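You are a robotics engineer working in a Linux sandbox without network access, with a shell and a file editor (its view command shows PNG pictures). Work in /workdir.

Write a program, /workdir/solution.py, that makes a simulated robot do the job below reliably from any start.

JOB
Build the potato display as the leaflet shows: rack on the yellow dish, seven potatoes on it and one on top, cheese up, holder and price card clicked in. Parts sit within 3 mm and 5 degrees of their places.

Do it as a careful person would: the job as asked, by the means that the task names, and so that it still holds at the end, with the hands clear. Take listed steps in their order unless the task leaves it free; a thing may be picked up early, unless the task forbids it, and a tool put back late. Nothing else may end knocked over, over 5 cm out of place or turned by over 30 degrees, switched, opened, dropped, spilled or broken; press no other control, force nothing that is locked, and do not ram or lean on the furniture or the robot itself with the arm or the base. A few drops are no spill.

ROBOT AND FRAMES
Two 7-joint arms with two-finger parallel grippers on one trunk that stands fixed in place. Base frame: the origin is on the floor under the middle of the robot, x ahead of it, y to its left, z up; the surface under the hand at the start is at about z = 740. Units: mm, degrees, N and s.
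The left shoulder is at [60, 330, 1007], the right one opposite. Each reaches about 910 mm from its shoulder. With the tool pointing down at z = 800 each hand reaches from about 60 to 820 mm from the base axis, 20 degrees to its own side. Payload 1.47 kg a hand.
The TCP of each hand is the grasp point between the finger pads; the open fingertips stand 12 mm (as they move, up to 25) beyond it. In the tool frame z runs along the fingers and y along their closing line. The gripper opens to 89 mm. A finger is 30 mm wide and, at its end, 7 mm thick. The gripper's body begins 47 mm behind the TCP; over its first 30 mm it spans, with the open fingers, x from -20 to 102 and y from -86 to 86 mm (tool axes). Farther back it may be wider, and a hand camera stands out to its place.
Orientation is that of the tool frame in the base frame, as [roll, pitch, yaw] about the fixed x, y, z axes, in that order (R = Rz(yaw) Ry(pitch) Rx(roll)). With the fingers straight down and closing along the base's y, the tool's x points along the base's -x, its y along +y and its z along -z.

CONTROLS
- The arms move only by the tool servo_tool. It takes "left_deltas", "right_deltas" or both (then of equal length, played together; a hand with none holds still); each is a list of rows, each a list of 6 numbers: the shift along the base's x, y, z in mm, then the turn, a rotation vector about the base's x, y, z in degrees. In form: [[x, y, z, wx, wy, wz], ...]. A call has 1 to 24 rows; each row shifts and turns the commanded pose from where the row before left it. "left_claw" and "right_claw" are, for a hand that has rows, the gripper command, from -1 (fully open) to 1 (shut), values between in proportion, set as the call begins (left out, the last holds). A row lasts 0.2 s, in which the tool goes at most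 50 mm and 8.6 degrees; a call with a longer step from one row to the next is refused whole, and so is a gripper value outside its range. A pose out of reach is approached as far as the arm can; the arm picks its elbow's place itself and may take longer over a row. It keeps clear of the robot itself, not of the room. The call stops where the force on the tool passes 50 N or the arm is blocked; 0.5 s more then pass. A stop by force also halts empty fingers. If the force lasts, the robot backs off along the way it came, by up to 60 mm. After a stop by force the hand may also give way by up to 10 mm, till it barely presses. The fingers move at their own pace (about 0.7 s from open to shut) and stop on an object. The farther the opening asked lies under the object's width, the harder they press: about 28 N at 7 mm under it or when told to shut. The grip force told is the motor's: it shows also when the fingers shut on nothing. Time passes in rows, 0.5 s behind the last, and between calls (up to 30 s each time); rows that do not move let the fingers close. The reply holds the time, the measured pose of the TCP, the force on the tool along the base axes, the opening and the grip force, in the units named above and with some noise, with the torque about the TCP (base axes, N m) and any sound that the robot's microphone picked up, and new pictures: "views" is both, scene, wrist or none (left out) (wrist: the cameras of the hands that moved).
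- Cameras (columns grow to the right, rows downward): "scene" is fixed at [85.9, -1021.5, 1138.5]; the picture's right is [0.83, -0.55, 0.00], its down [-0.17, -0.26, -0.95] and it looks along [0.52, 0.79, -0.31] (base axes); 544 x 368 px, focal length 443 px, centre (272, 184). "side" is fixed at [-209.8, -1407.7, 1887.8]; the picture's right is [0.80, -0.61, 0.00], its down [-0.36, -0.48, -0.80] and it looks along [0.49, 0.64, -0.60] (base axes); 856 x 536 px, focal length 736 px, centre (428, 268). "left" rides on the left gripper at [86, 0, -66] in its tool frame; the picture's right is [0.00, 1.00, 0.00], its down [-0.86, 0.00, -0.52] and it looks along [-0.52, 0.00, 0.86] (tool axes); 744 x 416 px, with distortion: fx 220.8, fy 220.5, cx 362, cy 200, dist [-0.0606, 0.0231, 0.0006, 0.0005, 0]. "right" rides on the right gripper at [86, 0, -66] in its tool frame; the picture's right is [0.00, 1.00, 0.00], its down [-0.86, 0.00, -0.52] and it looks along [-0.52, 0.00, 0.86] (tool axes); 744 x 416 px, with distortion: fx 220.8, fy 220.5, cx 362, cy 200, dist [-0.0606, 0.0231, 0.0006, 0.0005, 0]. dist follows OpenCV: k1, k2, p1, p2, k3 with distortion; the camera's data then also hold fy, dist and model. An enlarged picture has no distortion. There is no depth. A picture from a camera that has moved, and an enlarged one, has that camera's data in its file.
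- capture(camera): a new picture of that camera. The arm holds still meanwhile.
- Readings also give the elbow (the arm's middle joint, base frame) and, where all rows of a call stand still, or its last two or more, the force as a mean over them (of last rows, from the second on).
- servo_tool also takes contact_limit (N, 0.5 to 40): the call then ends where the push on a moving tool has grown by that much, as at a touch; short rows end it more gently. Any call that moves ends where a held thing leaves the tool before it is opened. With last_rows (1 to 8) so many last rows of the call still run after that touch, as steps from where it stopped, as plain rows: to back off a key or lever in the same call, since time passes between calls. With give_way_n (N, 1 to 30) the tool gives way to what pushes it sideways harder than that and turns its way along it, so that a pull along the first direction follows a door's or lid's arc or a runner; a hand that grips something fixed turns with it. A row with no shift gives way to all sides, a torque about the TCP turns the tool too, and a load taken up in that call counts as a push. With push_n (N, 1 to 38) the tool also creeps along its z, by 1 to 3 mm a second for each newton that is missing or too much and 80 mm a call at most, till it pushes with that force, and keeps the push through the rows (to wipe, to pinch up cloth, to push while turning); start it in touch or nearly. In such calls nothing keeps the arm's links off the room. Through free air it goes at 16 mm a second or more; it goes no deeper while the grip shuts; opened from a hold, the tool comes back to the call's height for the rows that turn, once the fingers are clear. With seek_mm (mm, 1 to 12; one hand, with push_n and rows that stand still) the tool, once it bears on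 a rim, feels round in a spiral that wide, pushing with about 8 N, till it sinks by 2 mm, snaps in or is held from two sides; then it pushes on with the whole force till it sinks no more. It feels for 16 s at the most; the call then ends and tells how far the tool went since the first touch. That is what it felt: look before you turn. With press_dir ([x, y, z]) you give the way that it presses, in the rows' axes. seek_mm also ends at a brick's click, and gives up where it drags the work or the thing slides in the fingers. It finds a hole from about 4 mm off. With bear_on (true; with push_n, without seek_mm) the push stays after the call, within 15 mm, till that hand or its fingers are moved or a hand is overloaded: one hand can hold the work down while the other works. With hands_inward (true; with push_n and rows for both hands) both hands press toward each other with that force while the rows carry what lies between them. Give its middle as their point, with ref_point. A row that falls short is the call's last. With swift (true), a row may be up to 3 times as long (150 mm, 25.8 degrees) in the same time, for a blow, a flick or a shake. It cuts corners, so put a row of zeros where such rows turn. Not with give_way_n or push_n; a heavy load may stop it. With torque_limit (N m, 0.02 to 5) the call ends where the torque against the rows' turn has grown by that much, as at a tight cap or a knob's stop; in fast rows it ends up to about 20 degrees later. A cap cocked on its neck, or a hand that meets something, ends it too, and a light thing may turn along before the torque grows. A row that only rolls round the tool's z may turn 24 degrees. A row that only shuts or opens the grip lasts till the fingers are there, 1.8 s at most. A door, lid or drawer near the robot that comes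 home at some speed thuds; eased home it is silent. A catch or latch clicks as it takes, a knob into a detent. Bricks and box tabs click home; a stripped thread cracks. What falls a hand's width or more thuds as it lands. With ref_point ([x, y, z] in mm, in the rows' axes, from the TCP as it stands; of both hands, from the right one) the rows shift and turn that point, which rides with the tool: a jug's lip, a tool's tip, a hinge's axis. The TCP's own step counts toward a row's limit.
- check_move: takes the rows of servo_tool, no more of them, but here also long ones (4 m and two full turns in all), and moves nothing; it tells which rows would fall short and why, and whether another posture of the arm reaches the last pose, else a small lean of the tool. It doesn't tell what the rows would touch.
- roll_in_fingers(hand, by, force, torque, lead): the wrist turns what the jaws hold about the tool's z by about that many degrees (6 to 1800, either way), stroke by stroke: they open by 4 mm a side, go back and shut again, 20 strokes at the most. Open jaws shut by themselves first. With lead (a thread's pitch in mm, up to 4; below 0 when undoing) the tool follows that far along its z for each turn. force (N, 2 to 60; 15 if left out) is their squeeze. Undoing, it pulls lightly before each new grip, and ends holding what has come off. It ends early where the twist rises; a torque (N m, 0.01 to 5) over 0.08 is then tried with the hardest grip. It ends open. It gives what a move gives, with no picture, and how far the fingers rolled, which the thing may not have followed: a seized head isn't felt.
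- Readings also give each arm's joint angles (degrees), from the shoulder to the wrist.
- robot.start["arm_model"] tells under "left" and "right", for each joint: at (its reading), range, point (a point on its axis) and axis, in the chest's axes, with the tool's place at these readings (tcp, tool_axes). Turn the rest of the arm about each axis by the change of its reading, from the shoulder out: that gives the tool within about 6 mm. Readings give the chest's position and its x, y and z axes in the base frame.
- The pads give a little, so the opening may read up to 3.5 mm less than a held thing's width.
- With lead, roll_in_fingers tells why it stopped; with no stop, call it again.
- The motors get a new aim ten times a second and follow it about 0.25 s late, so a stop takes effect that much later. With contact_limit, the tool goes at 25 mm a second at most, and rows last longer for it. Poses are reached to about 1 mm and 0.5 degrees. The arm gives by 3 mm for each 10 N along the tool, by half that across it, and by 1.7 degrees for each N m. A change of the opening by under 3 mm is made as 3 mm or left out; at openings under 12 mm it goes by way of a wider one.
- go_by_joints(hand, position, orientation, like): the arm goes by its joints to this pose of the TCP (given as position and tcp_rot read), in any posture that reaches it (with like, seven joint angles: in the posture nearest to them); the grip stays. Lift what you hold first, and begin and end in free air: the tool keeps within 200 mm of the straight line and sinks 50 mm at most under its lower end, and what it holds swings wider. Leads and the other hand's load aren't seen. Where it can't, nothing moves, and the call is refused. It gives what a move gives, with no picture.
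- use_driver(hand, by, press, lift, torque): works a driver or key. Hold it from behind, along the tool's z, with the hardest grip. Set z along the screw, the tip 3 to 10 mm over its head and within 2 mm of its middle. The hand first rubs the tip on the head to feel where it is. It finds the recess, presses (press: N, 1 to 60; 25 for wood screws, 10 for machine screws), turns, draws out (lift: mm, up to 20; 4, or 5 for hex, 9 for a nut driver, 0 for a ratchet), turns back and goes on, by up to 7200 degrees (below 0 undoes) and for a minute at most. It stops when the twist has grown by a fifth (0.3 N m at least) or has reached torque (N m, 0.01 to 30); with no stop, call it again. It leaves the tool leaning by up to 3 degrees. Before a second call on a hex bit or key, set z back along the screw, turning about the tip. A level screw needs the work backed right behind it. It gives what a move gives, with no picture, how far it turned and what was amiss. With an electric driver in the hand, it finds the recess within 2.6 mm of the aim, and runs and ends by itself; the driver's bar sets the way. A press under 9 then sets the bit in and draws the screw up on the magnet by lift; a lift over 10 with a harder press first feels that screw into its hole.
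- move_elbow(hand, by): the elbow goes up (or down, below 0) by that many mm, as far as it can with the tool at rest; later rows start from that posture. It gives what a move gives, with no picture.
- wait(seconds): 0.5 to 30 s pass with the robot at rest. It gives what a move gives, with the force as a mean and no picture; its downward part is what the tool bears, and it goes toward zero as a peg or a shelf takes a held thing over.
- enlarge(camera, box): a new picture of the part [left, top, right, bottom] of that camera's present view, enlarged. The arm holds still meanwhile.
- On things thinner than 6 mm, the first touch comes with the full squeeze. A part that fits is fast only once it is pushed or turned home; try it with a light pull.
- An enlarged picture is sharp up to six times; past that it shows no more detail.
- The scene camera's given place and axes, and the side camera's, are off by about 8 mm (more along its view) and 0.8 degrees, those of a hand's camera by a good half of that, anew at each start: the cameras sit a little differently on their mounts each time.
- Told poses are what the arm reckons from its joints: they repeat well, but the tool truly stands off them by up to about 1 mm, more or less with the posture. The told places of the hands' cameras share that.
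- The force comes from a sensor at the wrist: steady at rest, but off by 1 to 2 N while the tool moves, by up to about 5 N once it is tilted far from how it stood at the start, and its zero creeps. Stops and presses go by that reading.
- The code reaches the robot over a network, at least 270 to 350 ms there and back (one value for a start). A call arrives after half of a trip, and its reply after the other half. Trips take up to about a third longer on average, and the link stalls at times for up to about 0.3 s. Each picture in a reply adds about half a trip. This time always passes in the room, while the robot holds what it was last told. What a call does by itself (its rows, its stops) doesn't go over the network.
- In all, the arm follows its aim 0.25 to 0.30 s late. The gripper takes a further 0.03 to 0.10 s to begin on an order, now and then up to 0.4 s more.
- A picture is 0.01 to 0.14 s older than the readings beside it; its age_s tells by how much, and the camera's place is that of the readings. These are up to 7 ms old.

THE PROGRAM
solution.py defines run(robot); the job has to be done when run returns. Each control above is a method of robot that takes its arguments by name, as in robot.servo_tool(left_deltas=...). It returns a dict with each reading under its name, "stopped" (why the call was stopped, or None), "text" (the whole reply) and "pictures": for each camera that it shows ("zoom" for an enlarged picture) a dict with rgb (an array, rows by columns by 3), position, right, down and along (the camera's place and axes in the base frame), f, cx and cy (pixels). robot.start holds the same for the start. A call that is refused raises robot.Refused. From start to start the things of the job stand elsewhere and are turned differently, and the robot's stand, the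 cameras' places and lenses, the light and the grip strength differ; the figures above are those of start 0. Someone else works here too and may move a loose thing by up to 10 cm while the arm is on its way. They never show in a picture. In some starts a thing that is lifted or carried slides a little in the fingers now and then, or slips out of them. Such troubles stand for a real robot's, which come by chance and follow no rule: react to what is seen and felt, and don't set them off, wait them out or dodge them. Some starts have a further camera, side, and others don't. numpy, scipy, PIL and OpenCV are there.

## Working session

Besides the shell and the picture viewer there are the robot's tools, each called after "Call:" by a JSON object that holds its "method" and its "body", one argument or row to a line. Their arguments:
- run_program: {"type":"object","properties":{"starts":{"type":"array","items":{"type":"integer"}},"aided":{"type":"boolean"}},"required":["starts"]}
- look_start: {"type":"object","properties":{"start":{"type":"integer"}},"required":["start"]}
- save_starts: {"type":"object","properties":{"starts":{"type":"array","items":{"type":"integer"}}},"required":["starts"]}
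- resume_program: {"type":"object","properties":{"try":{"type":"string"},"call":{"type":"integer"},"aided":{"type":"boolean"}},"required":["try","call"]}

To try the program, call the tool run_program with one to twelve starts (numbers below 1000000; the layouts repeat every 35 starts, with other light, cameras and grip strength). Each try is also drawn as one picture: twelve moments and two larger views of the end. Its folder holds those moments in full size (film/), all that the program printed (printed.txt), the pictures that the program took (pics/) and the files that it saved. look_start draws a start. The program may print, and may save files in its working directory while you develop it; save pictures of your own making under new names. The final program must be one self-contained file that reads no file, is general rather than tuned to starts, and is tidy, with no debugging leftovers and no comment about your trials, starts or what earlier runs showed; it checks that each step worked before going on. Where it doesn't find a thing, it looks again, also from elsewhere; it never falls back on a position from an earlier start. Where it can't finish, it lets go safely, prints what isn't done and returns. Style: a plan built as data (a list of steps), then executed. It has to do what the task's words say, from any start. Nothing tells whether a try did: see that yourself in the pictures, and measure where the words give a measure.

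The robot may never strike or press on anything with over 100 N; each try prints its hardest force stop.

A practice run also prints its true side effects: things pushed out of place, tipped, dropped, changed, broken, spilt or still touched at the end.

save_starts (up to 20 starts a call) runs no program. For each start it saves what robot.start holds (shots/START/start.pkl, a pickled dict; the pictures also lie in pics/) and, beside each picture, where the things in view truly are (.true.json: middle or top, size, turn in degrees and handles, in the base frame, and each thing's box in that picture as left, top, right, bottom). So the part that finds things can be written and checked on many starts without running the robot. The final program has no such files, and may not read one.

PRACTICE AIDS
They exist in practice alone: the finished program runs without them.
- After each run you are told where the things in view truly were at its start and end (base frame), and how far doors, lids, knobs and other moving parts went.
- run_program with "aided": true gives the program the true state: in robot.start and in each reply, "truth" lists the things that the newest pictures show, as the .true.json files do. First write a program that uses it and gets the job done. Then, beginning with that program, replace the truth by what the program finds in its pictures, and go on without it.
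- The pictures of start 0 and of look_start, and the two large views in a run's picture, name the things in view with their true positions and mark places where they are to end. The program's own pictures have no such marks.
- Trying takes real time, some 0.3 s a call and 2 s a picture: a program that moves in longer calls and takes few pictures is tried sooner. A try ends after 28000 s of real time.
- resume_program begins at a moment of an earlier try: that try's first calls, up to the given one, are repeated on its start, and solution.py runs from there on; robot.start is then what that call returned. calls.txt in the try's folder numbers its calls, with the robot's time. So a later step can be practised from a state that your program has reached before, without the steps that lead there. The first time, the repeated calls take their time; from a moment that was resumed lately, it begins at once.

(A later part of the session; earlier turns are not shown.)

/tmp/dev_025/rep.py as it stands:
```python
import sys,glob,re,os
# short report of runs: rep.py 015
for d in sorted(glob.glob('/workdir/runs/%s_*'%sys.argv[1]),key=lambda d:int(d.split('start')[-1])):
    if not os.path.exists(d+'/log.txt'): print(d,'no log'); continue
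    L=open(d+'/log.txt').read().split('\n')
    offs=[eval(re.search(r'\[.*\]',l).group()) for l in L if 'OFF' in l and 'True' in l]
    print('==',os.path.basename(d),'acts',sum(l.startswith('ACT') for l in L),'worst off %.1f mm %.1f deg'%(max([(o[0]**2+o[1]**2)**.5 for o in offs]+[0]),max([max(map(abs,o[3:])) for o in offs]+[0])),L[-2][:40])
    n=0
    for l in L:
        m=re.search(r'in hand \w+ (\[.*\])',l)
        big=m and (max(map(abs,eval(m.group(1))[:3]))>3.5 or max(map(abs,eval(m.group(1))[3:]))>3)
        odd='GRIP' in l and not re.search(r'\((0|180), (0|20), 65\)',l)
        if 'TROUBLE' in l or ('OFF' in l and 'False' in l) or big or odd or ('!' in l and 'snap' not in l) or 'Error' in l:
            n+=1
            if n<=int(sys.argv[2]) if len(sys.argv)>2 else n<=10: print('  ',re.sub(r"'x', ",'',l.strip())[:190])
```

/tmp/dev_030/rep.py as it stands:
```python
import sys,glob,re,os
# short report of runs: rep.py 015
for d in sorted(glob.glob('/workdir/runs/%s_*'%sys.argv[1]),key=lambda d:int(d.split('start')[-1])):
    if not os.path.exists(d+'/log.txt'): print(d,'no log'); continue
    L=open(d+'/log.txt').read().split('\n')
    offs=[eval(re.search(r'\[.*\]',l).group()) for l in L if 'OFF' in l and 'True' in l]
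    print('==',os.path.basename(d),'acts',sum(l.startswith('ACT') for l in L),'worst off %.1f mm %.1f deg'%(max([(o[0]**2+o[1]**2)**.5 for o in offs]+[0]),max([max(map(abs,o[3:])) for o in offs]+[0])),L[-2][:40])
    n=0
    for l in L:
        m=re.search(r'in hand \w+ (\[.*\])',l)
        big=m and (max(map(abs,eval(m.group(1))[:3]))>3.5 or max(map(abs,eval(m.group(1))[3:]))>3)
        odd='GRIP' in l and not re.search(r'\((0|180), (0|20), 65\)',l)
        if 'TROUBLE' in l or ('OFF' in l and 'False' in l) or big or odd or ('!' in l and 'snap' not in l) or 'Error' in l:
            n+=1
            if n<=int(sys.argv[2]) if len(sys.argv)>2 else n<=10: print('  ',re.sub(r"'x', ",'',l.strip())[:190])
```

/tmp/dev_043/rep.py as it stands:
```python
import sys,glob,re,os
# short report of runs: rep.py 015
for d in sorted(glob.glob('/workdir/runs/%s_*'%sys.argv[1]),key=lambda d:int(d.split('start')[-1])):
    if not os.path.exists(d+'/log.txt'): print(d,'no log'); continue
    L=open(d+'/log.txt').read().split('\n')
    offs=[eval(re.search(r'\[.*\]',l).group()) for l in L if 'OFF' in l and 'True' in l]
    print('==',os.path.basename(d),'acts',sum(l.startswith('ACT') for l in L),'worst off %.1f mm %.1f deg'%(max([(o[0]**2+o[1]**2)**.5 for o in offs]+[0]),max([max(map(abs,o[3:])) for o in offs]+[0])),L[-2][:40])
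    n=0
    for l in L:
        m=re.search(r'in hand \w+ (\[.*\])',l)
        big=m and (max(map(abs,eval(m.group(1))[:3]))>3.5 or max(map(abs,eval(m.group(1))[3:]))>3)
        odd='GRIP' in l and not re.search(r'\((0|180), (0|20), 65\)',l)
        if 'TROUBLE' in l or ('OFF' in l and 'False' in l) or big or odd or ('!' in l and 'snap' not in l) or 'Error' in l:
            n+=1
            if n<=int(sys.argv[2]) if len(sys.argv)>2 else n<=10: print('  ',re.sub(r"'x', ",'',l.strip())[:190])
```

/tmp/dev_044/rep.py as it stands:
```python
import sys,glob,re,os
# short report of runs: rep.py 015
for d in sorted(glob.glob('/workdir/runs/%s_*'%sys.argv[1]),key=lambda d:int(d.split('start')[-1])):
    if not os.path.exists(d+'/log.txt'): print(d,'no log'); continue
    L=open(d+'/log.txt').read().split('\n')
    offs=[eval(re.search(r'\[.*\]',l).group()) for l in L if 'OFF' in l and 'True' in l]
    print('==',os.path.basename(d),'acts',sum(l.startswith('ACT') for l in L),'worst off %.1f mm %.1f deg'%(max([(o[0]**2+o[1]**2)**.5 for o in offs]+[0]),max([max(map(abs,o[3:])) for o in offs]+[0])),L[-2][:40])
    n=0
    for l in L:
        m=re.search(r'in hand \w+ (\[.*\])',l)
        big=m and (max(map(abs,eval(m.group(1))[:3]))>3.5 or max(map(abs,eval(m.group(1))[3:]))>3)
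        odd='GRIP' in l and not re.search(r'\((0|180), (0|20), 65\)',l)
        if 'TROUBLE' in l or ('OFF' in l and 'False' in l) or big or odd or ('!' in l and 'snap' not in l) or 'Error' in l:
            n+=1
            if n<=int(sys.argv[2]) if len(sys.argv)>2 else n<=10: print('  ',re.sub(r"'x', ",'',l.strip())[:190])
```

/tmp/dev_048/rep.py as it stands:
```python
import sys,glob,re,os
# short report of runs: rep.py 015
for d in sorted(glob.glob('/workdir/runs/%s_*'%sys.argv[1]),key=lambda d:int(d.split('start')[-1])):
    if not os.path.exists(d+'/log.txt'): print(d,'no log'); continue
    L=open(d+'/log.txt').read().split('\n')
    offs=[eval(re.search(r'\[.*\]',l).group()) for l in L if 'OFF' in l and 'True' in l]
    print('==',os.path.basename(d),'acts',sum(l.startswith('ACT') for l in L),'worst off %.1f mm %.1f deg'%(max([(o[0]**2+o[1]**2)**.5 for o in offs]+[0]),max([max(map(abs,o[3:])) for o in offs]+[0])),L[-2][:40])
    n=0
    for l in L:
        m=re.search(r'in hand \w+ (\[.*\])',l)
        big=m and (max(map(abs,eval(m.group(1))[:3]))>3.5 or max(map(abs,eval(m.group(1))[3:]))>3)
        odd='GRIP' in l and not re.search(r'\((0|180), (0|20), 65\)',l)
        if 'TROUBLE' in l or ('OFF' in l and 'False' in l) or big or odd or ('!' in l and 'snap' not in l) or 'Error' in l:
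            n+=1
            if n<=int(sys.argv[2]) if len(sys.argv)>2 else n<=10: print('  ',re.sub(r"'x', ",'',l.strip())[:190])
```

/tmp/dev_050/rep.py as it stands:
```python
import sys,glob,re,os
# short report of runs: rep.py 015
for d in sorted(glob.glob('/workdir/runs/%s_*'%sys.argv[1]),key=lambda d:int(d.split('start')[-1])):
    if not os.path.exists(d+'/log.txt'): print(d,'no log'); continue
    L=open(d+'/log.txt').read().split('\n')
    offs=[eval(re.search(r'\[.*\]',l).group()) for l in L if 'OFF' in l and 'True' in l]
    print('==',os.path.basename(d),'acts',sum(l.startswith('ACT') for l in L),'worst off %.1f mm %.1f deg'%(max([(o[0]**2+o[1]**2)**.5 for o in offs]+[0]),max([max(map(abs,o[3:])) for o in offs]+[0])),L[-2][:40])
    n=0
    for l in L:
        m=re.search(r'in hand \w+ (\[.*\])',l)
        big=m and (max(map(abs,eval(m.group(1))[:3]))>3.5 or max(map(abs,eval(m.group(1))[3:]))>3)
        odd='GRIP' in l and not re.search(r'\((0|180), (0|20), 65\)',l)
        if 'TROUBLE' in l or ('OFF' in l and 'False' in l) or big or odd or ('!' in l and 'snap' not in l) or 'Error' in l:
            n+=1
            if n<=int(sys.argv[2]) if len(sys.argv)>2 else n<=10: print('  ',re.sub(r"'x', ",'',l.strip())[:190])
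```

```bash
cd /workdir/dev; cat p5_hand.py p5_moves.py p3_calib.py
```

```text
# ---------------------------------------------------------------- the hands

class Trouble(Exception):
    """Something did not go as it should."""


def need(value, complaint):
    """Passes a result on, unless it is missing or false."""
    if value is None or value is False or value is np.False_:
        raise Trouble(complaint)
    return value


def tool(point, facing, tilt=0):
    """A tool pose: its camera's side faces that way, and its fingers lean that way from straight down."""
    return frame(turn('z', facing) @ turn('y', -tilt) @ np.diag([1.0, -1.0, -1.0]), point)


def facing_of(pose):
    return np.degrees(np.arctan2(pose[1, 0] + pose[0, 1], pose[0, 0] - pose[1, 1]))


class Hand:
    """One arm with its gripper, its camera and what it holds."""

    def __init__(self, robot, name):
        self.robot, self.name, self.reply = robot, name, robot.start
        self.aim = self.pose
        model = robot.start['arm_model'][name]
        self.shoulder_sense = np.sign(model['axis'][0][2])
        self.wrist_sense = np.sign(np.dot(model['axis'][6], model['tool_axes'][2]))
        self.shoulder = np.array(SHOULDERS[name], float)
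        self.lens = View(robot.start['pictures'][name])
        self.camera = inv(self.pose) @ self.lens.told
        self.mount = np.eye(4)
        self.load = self.source = self.load_width = None
        self.heard_snap = False

    def read(self, key):
        return self.reply[self.name + '_' + key]

    @property
    def pose(self):
        return frame(Rotation.from_euler('xyz', self.read('tcp_rot'), degrees=True).as_matrix(), self.read('position'))

    @property
    def holds(self):
        return self.load is not None and 0.85 * self.load_width - 0.6 < self.read('width') < self.load_width + 12

    @property
    def twist(self):
        """How far the upper arm is turned about its length, or the forearm beyond what a leaning hand needs."""
        angles = np.abs(self.read('joint angles'))
        return max(angles[2], angles[4] - 30)

    def bearing(self, pose):
        x, y = pose[:2, 3] - self.shoulder[:2]
        return np.degrees(np.arctan2(y, x))

    def wrist_turn(self, pose):
        return abs(wrap(self.bearing(pose) - facing_of(pose)))

    def stretch(self, pose):
        """How far the wrist joint is from the shoulder at a tool pose."""
        offset = apply(inv(pose), self.shoulder) + (0, 0, WRIST[1])
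        return np.hypot(offset[2], norm(offset[:2]) - WRIST[0])

    def clearance(self, pose, balls):
        """How far the hand and its wrist stay from some balls (rows of x, y, z and radius) at a tool pose."""
        toward = apply(inv(pose), self.shoulder)[:2]
        body = np.array(HAND_BALLS + [(*(WRIST[0] * toward / norm(toward)), -WRIST[1], 65)])
        return (norm(apply(pose, body[:, :3])[:, None] - balls[:, :3], axis=-1) - body[:, 3:] - balls[:, 3]).min()

    def easiest(self, poses, ease=EASY_REACH):
        """The first pose that is reached with ease, else the one that stretches the arm least."""
        return min(poses, key=lambda pose: max(ease, self.stretch(pose)))

    def send(self, rows, width=None, **options):
        if width is not None:
            options[self.name + '_claw'] = float(np.clip(1 - 2 * width / OPEN, -1, 1))
        self.reply = self.robot.servo_tool(**{self.name + '_deltas': np.array(rows, float).tolist()}, **options)
        self.heard_snap = self.heard_snap or 'snap' in self.reply['text']
        if self.reply['stopped']:
            self.aim = self.pose
        return not self.reply['stopped']

    def path(self, goal, step, spin, pivot):
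        """Poses from the present aim to the goal: the pivot goes straight, the wrist the way that its range allows."""
        swing = wrap(facing_of(goal) - facing_of(self.aim))
        wrist = self.wrist_sense * self.read('joint angles')[6] + wrap(self.bearing(goal) - self.bearing(self.aim))
        if abs(wrist - swing) > 165 and abs(swing) > 20:
            swing = min(swing, swing - np.sign(swing) * 360, key=lambda s: abs(wrist - s))
        axes = self.aim[:3, :3]
        lean = Rotation.from_matrix(turn('z', -swing) @ goal[:3, :3] @ axes.T).as_rotvec(degrees=True)
        start, end = apply(self.aim, pivot), apply(goal, pivot)
        count = int(np.ceil(max(1, norm(end - start) / step, (abs(swing) + norm(lean)) / spin)))
        return [frame(turn('z', swing * part) @ Rotation.from_rotvec(lean * part, degrees=True).as_matrix() @ axes,
                      start + (end - start) * part) @ frame(origin=-np.array(pivot, float))
                for part in np.linspace(0, 1, count + 1)[1:]]

    def follow(self, poses, **options):
        """Goes through poses, a row for each; False where the arm was stopped."""
        rows = [[*(b[:3, 3] - a[:3, 3]), *Rotation.from_matrix(b[:3, :3] @ a[:3, :3].T).as_rotvec(degrees=True)]
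                for a, b in zip([self.aim] + poses, poses)]
        if not all(self.send(rows[k:k + 24], **options) for k in range(0, len(rows), 24)):
            return False
        self.aim = poses[-1]
        return True

    def push(self, goal, step, force, **options):
        """Goes slowly toward a pose; False where it met that much resistance first."""
        need('leant on' not in self.reply['text'], f'the {self.name} arm touches something')
        return self.follow(self.path(goal, step, 2, (0, 0, 0)), contact_limit=force, **options)

    def go(self, goal, step=40, spin=8, pivot=(0, 0, 0), **options):
        """Goes straight to a pose in free air."""
        for _ in range(3):
            need(self.follow(self.path(goal, step, spin, pivot), **options), f'the {self.name} hand was stopped')
            for _ in range(2):
                if norm(self.pose[:3, 3] - goal[:3, 3]) < 5 and angle_between(self.pose, goal) < 3:
                    return
                need(norm(self.read('contact_force')) < 15, f'the {self.name} hand has met something')
                self.pause()
            self.aim = self.pose
        raise Trouble(f'the {self.name} hand cannot get to where it should')

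    def under(self, pose, height):
        """A pose raised to a height, or as far toward it as the arm reaches."""
        raised = [shifted(pose, z=rise) for rise in np.arange(height - pose[2, 3], 0, -10)]
        return self.easiest(raised + [pose], REACH)

    def rise(self, height, **options):
        if self.aim[2, 3] < height - 2:
            self.go(self.under(self.aim, height), **options)

    def drawn_in(self, pose, way):
        """A pose brought that much nearer to the shoulder."""
        return shifted(pose, *turn('z', self.bearing(pose)) @ (-way, 0, 0))

    def in_reach(self, pose):
        """A pose drawn in toward the shoulder as far as the arm's reach asks."""
        return self.easiest([self.drawn_in(pose, way) for way in range(0, 150, 5)], REACH)

    def aloft(self, pose, height):
        """A pose that is at least at a height, drawn in as far as the arm's reach asks there."""
        return self.in_reach(shifted(pose, z=max(0, height - pose[2, 3])))

    def travel(self, goal, height, **options):
        """Goes up to a height, across, and down to the goal; nearer the shoulder where that way is out of reach."""
        self.rise(height, step=25)
        if self.aim[2, 3] < height - 20:
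            self.go(self.aloft(self.aim, height), step=25)
        over = self.under(goal, height)
        stops = [self.aloft(goal, height), over] if over[2, 3] < height - 20 else [over]
        excess = max(map(self.stretch, self.path(stops[0], 40, 8, (0, 0, 0)))) - REACH - 12
        if excess > 0:
            stops = [self.drawn_in(pose, excess + 5) for pose in (self.aim, stops[0])] + stops
        for pose in stops:
            self.go(pose, **options)
        if self.aim[2, 3] > goal[2, 3]:
            self.go(goal, step=25)

    def withdraw(self, height):
        """Draws back along the fingers and up to a height, coming in toward the shoulder where reach asks for it."""
        back = self.aim @ level(0, 0, -30 if self.aim[2, 3] < height else 0)
        for pose in (self.in_reach(back), self.aloft(back, height)):
            self.go(pose, step=15)

    def settle(self, goal):
        """Goes to a pose close by and takes out what the arm is off."""
        for _ in range(3):
            self.go(goal, step=10, spin=2)
            self.pause()
            if norm(self.pose[:3, 3] - goal[:3, 3]) < 0.4 and angle_between(self.pose, goal) < 0.25:
                break
            self.aim = self.pose

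    def swing(self, goal, like=None):
        """Goes to a pose by the joints; unless a posture is given, the elbow ends over the line from shoulder to hand."""
        bearing = self.bearing(goal)
        wrist = self.wrist_sense * wrap(bearing - facing_of(goal))
        like = like or (self.shoulder_sense * bearing, -20, 0, 125, 0, 70, wrist)
        angles = Rotation.from_matrix(goal[:3, :3]).as_euler('xyz', degrees=True)
        self.reply = self.robot.go_by_joints(hand=self.name, position=goal[:3, 3].tolist(), orientation=angles.tolist(),
                                             like=[float(angle) for angle in like])
        self.aim = self.pose

    def pause(self):
        self.send([[0] * 6])

    def take(self, thing, least, most, name):
        """Shuts the fingers on a thing whose width lies between two bounds."""
        self.send([[0] * 6] * 2, width=max(0, least - 8))
        need(least < self.read('width') < most, f'the fingers did not close on the {name}')
        self.load, self.source, self.load_width = inv(self.pose) @ thing, thing, self.read('width')
        self.load[1, 3] = (inv(self.aim) @ thing)[1, 3]

    def let_go(self, width):
        self.send([[0] * 6] * 2, width=width)
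        self.load = None

    def is_fast(self):
        """Eases off what is held and pulls lightly on it; True where it does not come along."""
        self.follow([shifted(self.aim, z=max(0, self.pose[2, 3] - self.aim[2, 3]))])
        start = self.aim
        if self.push(shifted(start, z=12), 1, 3) or not self.holds:
            return False
        self.follow([start])
        return True

    def carrying_to(self, pose):
        """The tool pose that puts what is held at a pose."""
        return pose @ inv(self.load)

    def slid(self, shift, pitch):
        """Poses that what is held may have slid to between the pads; each range is a span and a step."""
        return [pose @ self.load for pose in nearby(self.pose, x=shift, z=shift, pitch=pitch)]

    def seen_holding(self, pose, name):
        self.load = inv(self.pose) @ need(pose, f'the {name} is not seen in the fingers')

    def eye_at(self, point, facing, tilt):
        """The tool pose that puts the camera at a point."""
        pose = tool((0, 0, 0), facing, tilt)
        return shifted(pose, *(np.array(point) - (pose @ self.camera)[:3, 3]))

    def eye_on(self, point, distance, facing, tilt):
        """The tool pose from which the camera looks at a point."""
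        along = (tool((0, 0, 0), facing, tilt) @ self.camera)[:3, 2]
        return self.eye_at(np.array(point) - distance * along, facing, tilt)

    def eye_over(self, point, height):
        """A tool pose from which the camera sees a point from that far above, clear of the fingers."""
        poses = [self.eye_at(point + (height * np.tan(np.radians(17 - tilt)), 0, height), 0, tilt)
                 for tilt in (0, 10, 20, 30)]
        return self.in_reach(self.easiest(poses))

    def picture(self):
        self.pause()
        return View(self.robot.capture(camera=self.name)['pictures'][self.name], self.mount)

    def close_up(self, point, half):
        """An enlarged picture of what lies within that many millimetres of a point."""
        self.pause()
        camera = self.pose @ self.camera @ self.mount
        corners = np.array(point) + half * np.r_[np.eye(3)[:2], -np.eye(3)[:2]] @ camera[:3, :3].T
        pixels = self.lens.project(corners, camera)
        size = np.array(self.lens.rgb.shape[1::-1])
        low = np.clip(pixels.min(0), 0, size - 60)
        high = np.clip(pixels.max(0), low + 60, size)
        box = [int(value) for value in (*low, *high)]
        return View(self.robot.enlarge(camera=self.name, box=box)['pictures']['zoom'], self.mount)


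# ---------------------------------------------------------------- grips and ways of sliding things

RACK_SEAT, HOLDER_SEAT, CARD_SEAT = level(0, 0, 4), level(0, 107.5, 0), level(0, 0, 119)
BLOCK_ENDS = [(x, y, 0) for x in (-115, 115) for y in (-22, 22)]
ROUND_BLOCK = [(x, y, TABLE_Z - BLOCK_Z) for x in (-180, 180) for y in (-87, 87)]
BLOCK_AND_HAND = outline(loop([(-115, 22, 0), (115, 22, 0), (115, -22, 0),
                               (86, -80, 0), (-86, -80, 0), (-115, -22, 0)]), 25)
DRAG_TURN = 0.004  # degrees that the block turns, for each millimetre of lever and of way
Grip = collections.namedtuple('Grip', 'hand spin tilt width')
PARKING = {'left': tool((400, 400, 1080), 0, 10), 'right': tool((440, -420, 1080), 0, 10)}


def tab_grip(rack, tab, side):
    return rack @ tool((tab * RACK_HALF, 0, 30), side * 90)


def stands(potato):
    return tilt_of(potato) < 30


def stance(potato):
    """A level pose at a potato's grip point; x runs along the potato or, if it has fallen, the way its cheese looks."""
    heading = yaw_of(potato) if stands(potato) else np.degrees(np.arctan2(potato[1, 2], potato[0, 2]))
    return level(*apply(potato, POTATO_GRIP), heading)


def potato_grips(potato, left, right):
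    """Ways to take a potato, the best first: hand, turn from the potato's stance, tilt and opening."""
    if stands(potato):
        ways = [(hand, spins, tilt, width) for spins, width in (((0, 180), 65), ((90, 270), 82), ((45, 135, 225, 315), 80))
                for hand, tilt in ((right, 0), (left, 0), (left, 20), (right, 20), (left, 35))]
    else:
        holds = [(0, -10), (0, 10), (180, 0), (180, 25)] if tilt_of(potato) < 120 else [(0, -20)]
        ways = [(hand, (spin,), tilt, 86) for spin, tilt in holds for hand in (right, left)]
    for hand, spins, tilt, width in ways:
        for spin in sorted(spins, key=lambda spin: hand.wrist_turn(stance(potato) @ tool((0, 0, 0), spin))):
            yield Grip(hand, spin, tilt, width)


def clear_of(potatoes, points):
    """Whether all points lie a little outside the outlines of those potatoes that reach up to them."""
    return all(norm(apply(inv(stance(potato)), points)[:, :2] / POTATO_HALF, axis=1).min() > 1.12
               for potato in potatoes if potato[2, 3] > points[:, 2].min() - 20)


def stem_grip(holder, tilt):
    return upright(holder) @ tool((0, -8, 86), 90, tilt)


def card_grip(card, tilt):
    return card @ tool((0, 0, 73), 180, tilt)


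def card_seat(rack):
    return rack @ HOLDER_SEAT @ CARD_SEAT


def arc(start, end, stride):
    """Level poses after the start up to the end, every step like the one before, as a pushed thing goes."""
    gap = inv(start) @ end
    count = int(np.ceil(max(1, norm(gap[:2, 3]) / stride, abs(yaw_of(gap)) / 4)))
    spin = yaw_of(gap) / count
    shift = np.linalg.solve(sum(turn('z', spin * k) for k in range(count)), (*gap[:2, 3], 0))
    return [start @ np.linalg.matrix_power(level(*shift, spin), k + 1) for k in range(count)]


def plan_draw(block, in_reach, room_at):
    """Where to draw the block to, on a short arc along which there is much room."""
    plans = []
    for slip, spin in itertools.product(np.linspace(-0.3, 0.3, 7), np.linspace(-3.5, 3.5, 15)):
        pose, room = block, 45
        for count in range(45):
            if in_reach(pose):
                plans.append((10 * count + 200 * abs(slip) + abs(spin) * count - 8 * room, pose))
                break
            pose = pose @ level(10 * slip, -10, 0, spin)
            room = min(room, room_at(pose))
            if room < 0:
                break
    return min(plans, key=lambda plan: plan[0])[1] if plans else None


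def plan_shove(hand, thing, home, fingertips, tilts):
    """Tool poses that push a thing away from the robot to its home, leaning no more than the arm's reach asks."""
    poses = [thing @ level(0, -14, 0), thing] + arc(thing, home, 6)
    first, last = (min(tilts, key=lambda tilt: max(REACH - 15, hand.stretch(pose @ tool(fingertips, 90, tilt))))
                   for pose in (poses[0], home))
    leans = np.linspace(first, max(first, last), len(poses))
    return [pose @ tool(fingertips, 90, tilt) for pose, tilt in zip(poses, leans)]


def shove_on_block(hand, block, home):
    return plan_shove(hand, block, home, (0, -40, -6), (10, 20, 30, 40, 50))


def ring(centre, radius):
    return [centre + radius * turn('z', angle)[:, 0] for angle in range(0, 360, 30)]


def plan_route(start, goal, corners, room_at):
    """The first stop on a short way to a goal that keeps out of tight places, by way of some corners if need be."""
    def toll(a, b):
        return norm(b - a) * np.mean(1 + (np.minimum(room_at(line(a, b, 25)), 0) / 8) ** 2)

    routes = [[start, *first, *stops, goal] for first in [()] + [(point,) for point in ring(start, 80)]
              for count in range(3) for stops in itertools.permutations(corners, count)]
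    route = min(routes, key=lambda route: sum(map(toll, route, route[1:])) + 10 * len(route))
    return next((stop for stop in route[1:] if norm(stop - start) > 25), goal)


def fingertips_on(point, facing, tilt):
    """The tool pose at which nearly shut fingers touch a level face at a point."""
    return tool(point, facing, tilt) @ level(15 * np.sign(tilt), 0, -25)


def neck_grip(lying):
    """The grip on a lying holder's stem, just under the bar, from which it can be set in."""
    return upright(lying, TABLE_Z) @ fingertips_on((0, -18, 0), 90, -30)


def lying_grips(lying):
    """Grips on a lying holder's bar or stem that serve to carry it elsewhere, the more upright first."""
    holds = [((x, 0, 0), facing) for x in (-30, 30) for facing in (0, 180)]
    holds += [((0, y, 0), facing) for y in (-30, -55) for facing in (90, -90)]
    return [fingertips_on((*apply(lying, point)[:2], TABLE_Z), yaw_of(lying) + facing, tilt)
            for tilt in (0, 20, 35, 50) for point, facing in holds]


def solve_mount(sightings, potato):
    """The camera's offset on its mount and the potato's pose that agree with all sightings, and the misfit left."""
    def misfit(change):
        mount, pose = twist(change[:6]), potato @ twist(change[6:])
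        errors = [(view.project(apply(pose, points), view.told @ mount) - seen) / view.scale(potato[:3, 3])
                  for view, points, seen in sightings]
        return np.r_[np.concatenate(errors).ravel(), change[:3] * 0.05, change[3:6] * 0.5]

    fit = least_squares(misfit, np.zeros(12))
    return twist(fit.x[:6]), potato @ twist(fit.x[6:]), np.sqrt(np.mean(fit.fun ** 2))
```

```bash
cd /workdir; head -c 5000 runs/053_start55/log.txt; ls runs/053_start55 runs/053_start55/pics | head -60
```

```text
ACT potatoes found #0 0s R [56, -10, -26, 112, -4, 77, -149] [77, -346, 1304]
DONE potatoes found #5 14s
ACT left camera calibrated #5 14s R [11, -27, -20, 125, -8, 71, -6] [-24, -365, 1290]
    003_calibrate_lz see_potato (514.1 95.4 778.5 yaw -173.4 tilt 0.4) 39 T(508 99 764 yaw -174 tilt 0)
    004_calibrate_lz see_potato (529.3 115.4 777.5 yaw -173.4 tilt 0.4) 39 T(532 118 764 yaw -174 tilt 0)
    005_calibrate_lz see_potato (534.8 115.1 778.4 yaw -173.5 tilt 0.4) 39 T(532 118 764 yaw -174 tilt 0)
    006_calibrate_lz see_potato (535.7 114.5 778.6 yaw -173.5 tilt 0.5) 37 T(532 118 764 yaw -174 tilt 0)
    007_calibrate_lz see_potato (535.3 114.6 779.3 yaw -173.5 tilt 0.5) 39 T(532 118 764 yaw -174 tilt 0)
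    008_calibrate_lz see_potato (533.0 119.2 777.9 yaw -173.4 tilt 0.3) 36 T(532 118 764 yaw -174 tilt 0)
    mount [-0.6, 4.0, -3.8, -0.5, -0.3, 0.1] (530.8 117.5 784.1 yaw -173.7 tilt 0.1) 0.10
DONE left camera calibrated #32 50s
ACT right camera calibrated #32 50s R [11, -27, -20, 125, -8, 71, -6] [-24, -365, 1290]
    010_calibrate_lz see_potato (496.9 270.2 783.3 yaw 4.4 tilt 0.2) 39 T(496 267 764 yaw 4 tilt 0)
    011_calibrate_rz see_potato (501.9 272.9 786.2 yaw 4.5 tilt 0.9) 37 T(496 267 764 yaw 4 tilt 0)
    012_calibrate_rz see_potato (503.0 273.4 785.5 yaw 4.5 tilt 0.7) 39 T(496 267 764 yaw 4 tilt 0)
  TROUBLE #47 ['x', 'calibrate'] the potato was not seen from enough sides
ACT right camera calibrated #55 86s R [51, 46, 10, 56, -19, 62, 37] [207, -132, 1173]
    014_calibrate_lz see_potato (496.7 270.3 783.4 yaw 4.4 tilt 0.3) 39 T(496 267 764 yaw 4 tilt 0)
    015_calibrate_rz see_potato (502.0 273.0 786.2 yaw 4.5 tilt 0.8) 37 T(496 267 764 yaw 4 tilt 0)
    016_calibrate_rz see_potato (502.9 273.5 785.8 yaw 4.5 tilt 0.8) 39 T(496 267 764 yaw 4 tilt 0)
  TROUBLE #70 ['x', 'calibrate'] the potato was not seen from enough sides
ACT right camera calibrated #78 119s R [53, 46, 7, 56, -17, 62, 36] [204, -129, 1173]
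    018_calibrate_lz see_potato (496.6 270.3 782.8 yaw 4.4 tilt 0.2) 39 T(496 267 764 yaw 4 tilt 0)
    019_calibrate_rz see_potato (501.9 273.1 786.2 yaw 4.5 tilt 0.9) 39 T(496 267 764 yaw 4 tilt 0)
    020_calibrate_rz see_potato (503.1 273.3 785.8 yaw 4.5 tilt 0.9) 39 T(496 267 764 yaw 4 tilt 0)
  TROUBLE #93 ['x', 'calibrate'] the potato was not seen from enough sides
ACT right camera calibrated #101 158s R [54, 45, 4, 57, -15, 61, 36] [200, -129, 1176]
    022_calibrate_lz see_potato (496.4 270.2 783.2 yaw 4.4 tilt 0.1) 37 T(496 267 764 yaw 4 tilt 0)
    023_calibrate_rz see_potato (501.9 273.0 786.1 yaw 4.5 tilt 0.9) 39 T(496 267 764 yaw 4 tilt 0)
    024_calibrate_rz see_potato (502.8 273.2 785.5 yaw 4.5 tilt 0.8) 39 T(496 267 764 yaw 4 tilt 0)
  TROUBLE #116 ['x', 'calibrate'] the potato was not seen from enough sides
ACT right camera calibrated #124 192s R [56, 46, 1, 56, -12, 61, 34] [198, -126, 1174]
    026_calibrate_lz see_potato (496.8 270.3 783.0 yaw 4.4 tilt 0.3) 37 T(496 267 764 yaw 4 tilt 0)
    027_calibrate_rz see_potato (501.7 273.0 786.1 yaw 4.5 tilt 0.9) 38 T(496 267 764 yaw 4 tilt 0)
    028_calibrate_rz see_potato (502.9 273.4 785.6 yaw 4.5 tilt 0.9) 39 T(496 267 764 yaw 4 tilt 0)
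  TROUBLE #139 ['x', 'calibrate'] the potato was not seen from enough sides
ACT right camera calibrated #147 227s R [57, 45, -1, 58, -10, 60, 33] [193, -125, 1177]
    030_calibrate_lz see_potato (496.5 270.3 782.9 yaw 4.4 tilt 0.2) 39 T(496 267 764 yaw 4 tilt 0)
    031_calibrate_rz see_potato (501.8 273.2 786.0 yaw 4.5 tilt 0.8) 39 T(496 267 764 yaw 4 tilt 0)
    032_calibrate_rz see_potato (502.8 273.4 785.8 yaw 4.5 tilt 0.8) 39 T(496 267 764 yaw 4 tilt 0)
  TROUBLE #162 ['x', 'calibrate'] the potato was not seen from enough sides
DONE block back in its place #178 273s
DONE dish back in its place #178 273s
ACT hands clear #178 273s R [59, 46, -4, 56, -7, 61, 32] [191, -121, 1174]
    joints #188 288s right [-14, -25, -1, 125, 3, 70, -15] [440.5, -419.9, 1081.1] None
DONE hands clear #188 288s
real 99 s
runs/053_start55:
001_lookfortray_lw.json
001_lookfortray_lw.png
002_calibrate_lw.json
002_calibrate_lw.png
003_calibrate_lz.json
003_calibrate_lz.png
004_calibrate_lz.json
004_calibrate_lz.png
005_calibrate_lz.json
005_calibrate_lz.png
006_calibrate_lz.json
006_calibrate_lz.png
007_calibrate_lz.json
007_calibrate_lz.png
008_calibrate_lz.json
008_calibrate_lz.png
009_calibrate_lw.json
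009_calibrate_lw.png
010_calibrate_lz.json
010_calibrate_lz.png
011_calibrate_rz.json
011_calibrate_rz.png
012_calibrate_rz.json
012_calibrate_rz.png
013_calibrate_lw.json
013_calibrate_lw.png
014_calibrate_lz.json
014_calibrate_lz.png
015_calibrate_rz.json
015_calibrate_rz.png
016_calibrate_rz.json
016_calibrate_rz.png
017_calibrate_lw.json
017_calibrate_lw.png
018_calibrate_lz.json
018_calibrate_lz.png
019_calibrate_rz.json
019_calibrate_rz.png
020_calibrate_rz.json
020_calibrate_rz.png
021_calibrate_lw.json
021_calibrate_lw.png
022_calibrate_lz.json
022_calibrate_lz.png
023_calibrate_rz.json
023_calibrate_rz.png
024_calibrate_rz.json
024_calibrate_rz.png
025_calibrate_lw.json
025_calibrate_lw.png
026_calibrate_lz.json
026_calibrate_lz.png
027_calibrate_rz.json
027_calibrate_rz.png
028_calibrate_rz.json
028_calibrate_rz.png
029_calibrate_lw.json
029_calibrate_lw.png
030_calibrate_lz.json
```

```bash
cd /workdir/dev; cat lay.py; cat p2_potato.py; cat dbg.py | head -150
```

```text
from lib import *
LAY={}
for s in range(20):
    T=truth(s); g=lambda n:[t for t in T if t['name']==n][0]
    d=g('square yellow dish'); h=g('card holder'); c=g('cheese potato price card'); k=g('potato rack')
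    LAY[s]=(*d['centre'][:2],d['yaw'],k['centre'][1],*((np.array(h['centre'])+c['centre'])/2)[:2],c['yaw'])
for s,d,ky,h,c,y in ((20,(615,-128,-92),-424,(900,-260),(857,-366),-112),(21,(617,-270,-90),-569,(838,-422),(895,-522),-61),(22,(615,-180,6),-516,(812,-412),(787,-525),-103),
 (23,(481,-173,-91),-500,(874,-282),(863,-397),-96),(24,(522,-179,93),-485,(931,-235),(873,-335),-121),(25,(590,-182,-89),-488,(842,-408),(856,-522),-83),
 (26,(656,-67,-80),-411,(879,-319),(932,-421),-63),(27,(593,-155,-173),-452,(863,-281),(915,-384),-64),(28,(590,-205,-96),-541,(849,-325),(896,-430),-66),(29,(680,-113,-89),-442,(878,-299),(919,-407),-70)):
    LAY[s]=(*d,ky,*(np.add(h,c)/2),y)
class H(Hand):
    def __init__(s,n): s.shoulder=np.array(SHOULDERS[n],float); s.name=n
def job_for(L):
    j=Job.__new__(Job); j.left,j.right=H('left'),H('right'); j.filled=set(); j.begun=set(); j.attempt=0; j.block_home=None; j.dish_home=None
    D=level(L[0],L[1],811,wrap(L[2],90)-90)
    way=0 if j.within_reach(D) else next(w for w in range(0,200,2) if j.within_reach(D@level(0,3-w,0)))
    j.dish=D@level(0,-way,0); j.rack=j.dish@RACK_SEAT; j.block=level(L[4],L[5],768,L[6]); j.table_edge=L[3]-140; j.pull=way
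    return j


# ---------------------------------------------------------------- seeing potatoes

def find_specks(view, scale):
    """Pixel positions of the dark green specks on cheese."""
    image = cv2.GaussianBlur(view.rgb, (0, 0), max(0.6, 0.16 * scale)) + 4
    size = max(int(4.5 * scale) | 1, 5)
    disc = cv2.getStructuringElement(cv2.MORPH_ELLIPSE, (size, size))
    red, green = (cv2.morphologyEx(image[..., k], cv2.MORPH_CLOSE, disc) for k in (0, 1))
    blue = cv2.blur(image[..., 2], (size, size))
    dark = 1 - image[..., 0] / red
    mask = (dark > 0.24) & (image[..., 1] / image[..., 0] > 0.9 * green / red) & (blue < 0.72 * red) & (red > 45)
    count, labels, stats, _ = cv2.connectedComponentsWithStats(mask.astype(np.uint8))
    label, weight = labels[mask], dark[mask] - 0.15
    total = np.bincount(label, weight, count) + 1e-9
    centres = np.c_[np.bincount(label, weight * columns, count), np.bincount(label, weight * rows, count)]
    area = stats[:, cv2.CC_STAT_AREA] / scale ** 2
    return (centres / total[:, None])[(area > 0.25) & (area < 20) & (total > 1e-6)]


def vote_shift(view, rays, guess, radius):
    """The shift in the guess's plane that puts most of the pattern on specks, and its votes."""
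    bins = 2 * int(radius) + 1
    cells = np.rint(view.on_plane(rays, guess)[:, None] - SPECKS[:, :2]).reshape(-1, 2) + bins // 2
    cells = cells[((cells >= 0) & (cells < bins)).all(1)].astype(int)
    votes = np.bincount(cells @ (bins, 1), minlength=bins ** 2).reshape(bins, bins).astype(np.float32)
    votes = cv2.GaussianBlur(votes, (0, 0), 0.8, borderType=cv2.BORDER_CONSTANT)
    x, y = np.unravel_index(votes.argmax(), votes.shape)
    return votes.max(), shifted(guess, *guess[:3, :2] @ (x - bins // 2, y - bins // 2))


def match_specks(view, pixels, pose, scale):
    """Refines a potato's pose; returns it with the pattern's points and the pixels matched to them."""
    tree = cKDTree(pixels)
    for gate in (2.5, 1.8, 1.2, 0.8, 0.5, 0.4):
        distance, nearest = tree.query(view.project(apply(pose, SPECKS)))
        points, seen = SPECKS[distance < gate * scale], pixels[nearest[distance < gate * scale]]
        if len(points) < 8:
            break

        def misfit(change):
            error = (view.project(apply(pose @ twist(change), points)) - seen).ravel() / scale
            return np.r_[error, change * 0.02]

        pose = pose @ twist(least_squares(misfit, np.zeros(6), loss='cauchy', f_scale=gate / 3, max_nfev=8).x)
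    return pose, points, seen


def see_potato(view, guesses, radius):
    """The pose of the potato near one of the guesses (or None), and the matches that it rests on.

    The guesses come in batches, the likeliest first; a batch is only tried while no good match is found."""
    best, scale = (None, [], None), None
    for batch in guesses:
        if scale is None:
            scale = view.scale(batch[0][:3, 3])
            pixels = find_specks(view, scale)
        if len(pixels) < 14:
            break
        rays = view.rays(pixels)
        for _, start in sorted((vote_shift(view, rays, guess, radius) for guess in batch), key=lambda v: -v[0])[:10]:
            best = max(best, match_specks(view, pixels, start, scale), key=lambda match: len(match[1]))
            if len(best[1]) >= 26:
                return best
    return best if len(best[1]) >= 17 else (None, None, None)


def any_way_round(pose):
    return [pose @ level(0, 0, 0, yaw) for yaw in range(0, 360, 4)]


def tipped(blob, tilt, headings):
    """Guesses for a potato that has tipped by that much, its cheese looking one of those ways."""
    middle = blob[:3, 3] - (0, 0, 20)
    return [guess for heading in headings
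            for guess in any_way_round(frame(turn('z', heading) @ turn('y', tilt), middle) @ level(0, 0, 20))]


def any_way_up(pose):
    """Batches of guesses for a potato whose cheese shows from above."""
    yield any_way_round(pose)
    for tilt in (41, 22, 60):
        yield tipped(pose, tilt, range(0, 360, 20))


def leaning(pose):
    """Guesses for a potato that may have turned a little in the fingers."""
    return nearby(pose, roll=(8, 8), pitch=(18, 6), yaw=(10, 5))


def spot_potatoes(view, height):
    """Rough poses of yellow or brown things as thick as a potato whose tops lie at that height."""
    cast = np.median(view.rgb / (view.rgb.mean(-1, keepdims=True) + 1), (0, 1))
    red, green, blue = np.moveaxis(view.rgb / cast, -1, 0)
    tint = (np.min([red, 1.6 * green, 1.5 * red - 0.5 * green], 0) - blue) / (red + 110)
    mask = cv2.GaussianBlur(np.nan_to_num(table_map(view, tint, height - 12, 2)), (0, 0), 1.5) > 0.13
    mask = cv2.morphologyEx(mask.astype(np.uint8), cv2.MORPH_CLOSE, (np.hypot(*stencil_axes(8, 2)) < 9).astype(np.uint8))
    depth = cv2.GaussianBlur(2 * cv2.distanceTransform(mask, cv2.DIST_L2, 5), (0, 0), 2)
    return [level(*table_point(row, column, 2), height) for value, row, column in peaks(depth, 60, 23) if value > 11]


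def see_face_down(view, blob):
    """A potato that shows only its skin, as four poses that each lean a little another way; or none."""
    angle = np.radians(np.arange(0, 360, 6))
    rim = outline(loop(np.c_[np.c_[np.cos(angle), np.sin(angle)] * POTATO_HALF, 0 * angle]), 50)
    guesses = nearby(shifted(blob, z=-28), x=(12, 3), y=(12, 3), yaw=(90, 10))
    pose = see_outline([(view, rim, woodiness)], guesses, FLAT, gap=3, least=0.12)
    return [] if pose is None else [pose @ level(0, 0, 7, yaw) @ frame(turn('y', 175)) for yaw in (90, 270, 0, 180)]


def find_tray(blobs):
    """The middle of the three rows of potatoes among yellow things, or None."""
    if len(blobs) < 6:
        return None
    middles = np.array([blob[:3, 3] - (x, y, 0) for blob in blobs for x in (-97, 0, 97) for y in (-84, 0, 84)])
    votes = norm(middles[:, None] - middles, axis=-1) < 22
    best = votes[votes.sum(1).argmax()]
    return level(*middles[best].mean(0)) if best.sum() >= 6 else None


# ======== debugging hooks
import json as _json, functools as _ft, traceback as _tb, time as _time
from PIL import Image as _Image
np.set_printoptions(suppress=True, linewidth=200, precision=1)
TAG = ['x']
DEBUG = {}
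_fo = fit_outline
def fit_outline(*a):
    r = _fo(*a); DEBUG['share'] = r[1]; return r
_count = [0]
TRUTH = {}
_log = open('log.txt', 'w'); _trace = open('trace.txt', 'w')
def log(*a):
    print(*a, file=_log, flush=True)


class Spy:
    def __init__(self, robot):
        self.__dict__['r'] = robot
        self.__dict__['hands'] = {}
        self.__dict__['n'] = [0]

    def __getattr__(self, k):
        v = getattr(self.r, k)
        if not callable(v) or k == 'Refused':
            return v

        def call(**kw):
            out = v(**kw)
            self.n[0] += 1
            TRUTH['clock'], TRUTH['n'] = out.get('clock', TRUTH.get('clock')), self.n[0]
            if out.get('truth'):
                TRUTH['last'] = out['truth']
            for name, p in (out.get('pictures') or {}).items():
                cam = kw.get('camera', name)
                _count[0] += 1
                f = '%03d_%s_%s%s' % (_count[0], TAG[-1], cam[0], 'z' if name == 'zoom' else 'w')
                TRUTH['pic'] = f
                _Image.fromarray(p['rgb']).save(f + '.png', compress_level=1)
                d = {a: (b.tolist() if hasattr(b, 'tolist') else b) for a, b in p.items() if a != 'rgb'}
                d['truth'] = out.get('truth')
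                for n, h in self.hands.items():
                    d['h_' + n] = dict(tcp=h.read('position'), rot=h.read('tcp_rot'), width=h.read('width'), mount=h.mount.tolist(), load=None if h.load is None else h.load.tolist())
                d['cam'] = cam
                d['job'] = {a: getattr(JOB[0], a).tolist() for a in ('dish', 'rack', 'block', 'holder') if getattr(JOB[0], a, None) is not None}
                _json.dump(d, open(f + '.json', 'w'))
            if k == 'go_by_joints':
                log('    joints #%d %.0fs' % (self.n[0], out['clock']), kw['hand'], np.round(out[kw['hand'] + '_joint angles']).astype(int).tolist(), out[kw['hand'] + '_position'], out['stopped'])
            if k == 'servo_tool':
                n = 'left' if 'left_deltas' in kw else 'right'
                print(self.n[0], '%.0f' % out['clock'], TAG[-1], n[0], len(kw[n + '_deltas']), out[n + '_position'], out[n + '_tcp_rot'], 'F', out[n + '_contact_force'], 'w', out[n + '_width'], np.round(out[n + '_joint angles']).astype(int).tolist(), out['stopped'] and out['stopped'][:60], file=_trace, flush=True)
                notes = [l for l in out['text'].split('\n') if 'joints allow' not in l and not ('force on the tool changed' in l and TAG[-1] in ('setpotato', 'setrack', 'moveaside', 'drag', 'takelyingholder')) and not l.startswith(('left_', 'right_', 'chest', 'clock'))]
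                n = 'left' if 'left_deltas' in kw else 'right'
                q = np.round(out[n + '_joint angles']).astype(int).tolist()
                if abs(q[4]) > 140 or abs(q[6]) > 172:
                    if TRUTH.get('q') != q: notes.append('WRIST')
                    TRUTH['q'] = q
                notes = [n for n in notes if not n.startswith('stops so far')]
                if notes:
                    log('    ! #%d %s %.0fs %s' % (self.n[0], TAG[-1], out['clock'], n[0]), out[n + '_position'], out[n + '_contact_force'], out[n + '_width'], q, ' | '.join(notes)[:170])
            return out
        return call


def true(name, near=None):
    T = [t for t in TRUTH.get('last', []) if t['name'] == name]
    if near is not None:
        T.sort(key=lambda t: norm(np.array(t['centre']) - near[:3] + (0, 0, 20)))
    return T[0] if T else None


def brief(t):
    return '' if t is None else 'T(%d %d %d yaw %d tilt %d)' % (*t['centre'], t['yaw'], t['tilt'])


def show(P):
    return 'None' if P is None else '(%.1f %.1f %.1f yaw %.1f tilt %.1f)' % (*P[:3, 3], yaw_of(P), tilt_of(P))


def six(M):
    return np.round(np.r_[M[:3, 3], Rotation.from_matrix(M[:3, :3]).as_rotvec(degrees=True)], 1).tolist()


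def _tagged(name, f):
    @_ft.wraps(f)
    def g(*a, **k):
        TAG.append(name)
        try:
            return f(*a, **k)
        finally:
            TAG.pop()
    return g


for _n in ('find_dish', 'find_loose_rack', 'find_block', 'fetch_potato', 'fallen_potato', 'move_aside', 'take_potato', 'take_holder', 'line_up_holder', 'line_up_card', 'recover', 'click_in', 'find_fallen', 'drag', 'pinch_card', 'take_card', 'take_lying_holder', 'pick_up_holder'):
    setattr(Job, _n, _tagged(_n.replace('_', ''), getattr(Job, _n)))


def _told(name, thing):
    f = globals()[name]
    def g(*a, **k):
        DEBUG['share'] = -1
        r = f(*a, **k)
        P = r[0] if isinstance(r, tuple) else r
        extra = (0 if r[1] is None else len(r[1])) if isinstance(r, tuple) else '%.2f' % DEBUG['share']
        if name == 'see_outline' and TAG[-1] in ('finddish', 'findblock', 'findfallen'): return r
        log('   ', TRUTH.get('pic'), name, show(P), extra, brief(true(thing, None if P is None else P[:3, 3])) if thing else '')
        return r
    globals()[name] = g


for _n, _t in (('see_potato', 'cheese potato'), ('see_dish', 'square yellow dish'), ('see_rack', 'potato rack'), ('see_block', 'slotted block'), ('see_outline', None), ('see_lying_card', 'cheese potato price card'), ('see_lying_holder', 'card holder'), ('see_table_edge', None)):
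    _told(_n, _t)

_fd = see_face_down
def see_face_down(*a):
    r = _fd(*a); log('    FACEDOWN', TRUTH.get('pic'), show(r[0]) if r else None, '%.2f' % DEBUG['share'], brief(true('cheese potato', a[1][:3, 3]))); return r
_tp = Job.take_potato
def _take(self, potato, grip):
    log('    GRIP', show(potato), grip.hand.name, grip[1:])
    return _tp(self, potato, grip)
Job.take_potato = _take

_sm = solve_mount
def solve_mount(*a):
    r = _sm(*a); log('    mount', six(r[0]), show(r[1]), '%.2f' % r[2]); return r

_sh = Hand.seen_holding
def _seen(self, pose, name):
    before = self.load
    _sh(self, pose, name)
    log('    in hand', name, six(inv(before) @ self.load))
Hand.seen_holding = _seen

_ce = Job.close_enough
def _close(self, pose, place, *a):
    r = _ce(self, pose, place, *a)
    if pose is not None: log('    OFF', TAG[-1], six(inv(place) @ pose), r)
    return r
Job.close_enough = _close

def _tinit(self, complaint):
    Exception.__init__(self, complaint); log('  TROUBLE #%d' % TRUTH.get('n', 0), TAG, complaint)
Trouble.__init__ = _tinit

JOB = [None]
DROPS = []      # (name, condition(hand, pose), extra twist): practice drops, in order
_take2, _follow = Hand.take, Hand.follow
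```

```bash
cd /workdir; grep -n "block back" -A60 runs/053_start59/log.txt | cut -c1-200 | tail -70; cd dev; python3 rep.py 053 | cut -c1-220
```

```text
261:ACT block back in its place #872 1256s R [-8, 5, 23, 110, -15, 38, 24] [135, -320, 1295]
262-    155_findblock_rz see_block (894.4 -284.2 768.0 yaw -92.3 tilt 0.0) 0.78 T(894 -285 754 yaw -92 tilt 0)
263:ACT block back in its place #884 1282s R [0, 22, 9, 87, -11, 42, 14] [217, -321, 1260]
264-    156_findblock_rz see_block (902.0 -308.8 768.0 yaw -92.1 tilt 0.0) 0.77 T(901 -310 754 yaw -92 tilt 0)
265:ACT block back in its place #896 1304s R [-3, 23, 10, 87, -11, 42, 12] [221, -328, 1258]
266-    157_findblock_rz see_block (902.7 -311.6 768.0 yaw -92.7 tilt 0.0) 0.76 T(902 -312 754 yaw -93 tilt 0)
267:ACT block back in its place #909 1328s R [-2, 23, 10, 86, -10, 42, 11] [221, -327, 1257]
268-    158_findblock_rz see_block (903.6 -312.2 768.0 yaw -92.9 tilt 0.0) 0.77 T(903 -313 754 yaw -93 tilt 0)
269:ACT block back in its place #922 1351s R [-1, 22, 8, 86, -9, 42, 11] [220, -325, 1258]
270-    159_findblock_rz see_block (904.8 -310.8 768.0 yaw -92.8 tilt 0.0) 0.77 T(904 -312 754 yaw -93 tilt 0)
271:ACT block back in its place #935 1376s R [-1, 23, 8, 86, -8, 42, 10] [221, -325, 1257]
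272-    160_findblock_rz see_block (904.8 -311.2 768.0 yaw -92.5 tilt 0.0) 0.80 T(904 -312 754 yaw -92 tilt 0)
273-DONE dish back in its place #956 1408s
274-ACT hands clear #956 1408s R [0, 22, 6, 86, -8, 42, 10] [220, -323, 1258]
275-DONE hands clear #965 1419s
276-real 588 s
== 053_start55 acts 9 worst off 0.0 mm 0.0 deg real 99 s
   TROUBLE #47 ['calibrate'] the potato was not seen from enough sides
   TROUBLE #70 ['calibrate'] the potato was not seen from enough sides
   TROUBLE #93 ['calibrate'] the potato was not seen from enough sides
   TROUBLE #116 ['calibrate'] the potato was not seen from enough sides
   TROUBLE #139 ['calibrate'] the potato was not seen from enough sides
   TROUBLE #162 ['calibrate'] the potato was not seen from enough sides
== 053_start56 acts 19 worst off 1.5 mm 0.5 deg real 451 s
   OFF racksits [-1.0, -0.5, 0.1, -0.0, -0.2, 0.2] False
   OFF potatosits [-1.6, -0.4, 0.2, 0.2, -0.2, -0.2] False
== 053_start57 acts 17 worst off 1.1 mm 0.3 deg real 499 s
   in hand rack [1.0, -0.3, -8.2, -0.4, -1.3, 0.3]
   in hand potato [0.7, 0.3, -0.8, -2.4, 1.6, -3.3]
   in hand holder [-0.3, 0.5, -5.1, 0.2, 0.0, 0.4]
== 053_start58 acts 22 worst off 1.3 mm 1.1 deg real 594 s
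   OFF racksits [-0.7, 1.1, -0.0, -0.1, -0.1, 0.4] False
   OFF racksits [0.3, 11.7, -0.2, -0.1, -0.1, -0.3] False
   OFF racksits [-0.6, -7.2, -0.2, -0.1, 0.0, -0.4] False
   in hand potato [0.7, 0.1, -0.5, -2.4, 0.9, -3.2]
   TROUBLE #377 ['setpotato', 'fetchpotato', 'takepotato'] the potato is not where it was
   ! #404 setpotato 599s r [510.6, 132.4, 914.3] [0.3, 0.1, 0.4] 38.9 [25, 41, 31, 72, -21, 72, 65] stopped in row 6 (right hand): the held thing left the tool; the commanded pose is now the me
   TROUBLE #404 ['setpotato'] the right hand was stopped
   GRIP (463.4 175.3 777.6 yaw -64.8 tilt 73.1) right (0, -10, 86)
== 053_start59 acts 25 worst off 1.4 mm 0.4 deg real 588 s
   OFF racksits [1.0, 1.0, 0.3, -0.1, -0.4, 0.5] False
   ! #152 takeholder 220s r [915.8, -226.6, 835.2] [0.8, -0.1, 0.9] 44.4 [17, 86, -21, 23, -41, 38, 80] right hand out of reach, approached as far as the arm can: row 6 (row 6: the arm is stret
   TROUBLE #280 ['setpotato', 'fetchpotato', 'takepotato'] the potato is not where it was
   in hand potato [0.7, 0.0, -1.1, -3.7, 2.1, -5.0]
   ! #437 setpotato 634s r [554.3, 105.1, 886.3] [-0.2, -0.1, -0.3] 38.8 [28, 44, 21, 70, -15, 69, 49] stopped in row 5 (right hand): the held thing left the tool; the commanded pose is now the
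   TROUBLE #437 ['setpotato'] the right hand was stopped
   GRIP (531.8 69.0 781.0 yaw -27.5 tilt 42.1) right (0, -10, 86)
   in hand card [-2.7, 0.0, 16.3, 0.0, 2.8, -0.0]
   in hand card [-0.8, 0.0, 10.5, 0.0, -0.1, 0.0]
   ! #862 clickin 1236s r [630.8, -172.0, 1012.2] [-0.9, 1.6, 0.9] 2.0 [-21, 25, 25, 91, 43, 74, -107] stopped in row 6 (right hand): the force on the tool changed by as much as was asked; the 
== 053_start61 acts 20 worst off 1.5 mm 1.0 deg real 510 s
== 053_start62 acts 18 worst off 1.8 mm 1.4 deg real 481 s
== 053_start63 acts 19 worst off 1.5 mm 0.4 deg real 505 s
   OFF racksits [-1.2, 1.6, -0.1, 0.1, -0.2, 0.0] False
   OFF racksits [1.3, -0.3, -0.1, 0.0, -0.1, -0.0] False
   in hand potato [1.1, -0.0, -1.3, -5.1, 2.1, -6.9]
== 053_start64 acts 23 worst off 1.8 mm 0.8 deg real 536 s
   OFF potatosits [-1.6, 0.1, -0.2, 0.3, -0.2, -0.2] False
   OFF potatosits [-1.2, 0.9, -0.3, 0.1, -0.3, -0.2] False
   TROUBLE #449 ['setpotato', 'fetchpotato', 'takepotato'] the potato is not where it was
== 053_start94 acts 17 worst off 1.4 mm 0.5 deg real 493 s
   ! #121 takeholder 184s r [917.3, -229.8, 834.3] [0.1, -0.5, 0.7] 44.5 [17, 87, -23, 22, -39, 38, 79] right hand out of reach, approached as far as the arm can: row 7 (row 7: the arm is stret
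```

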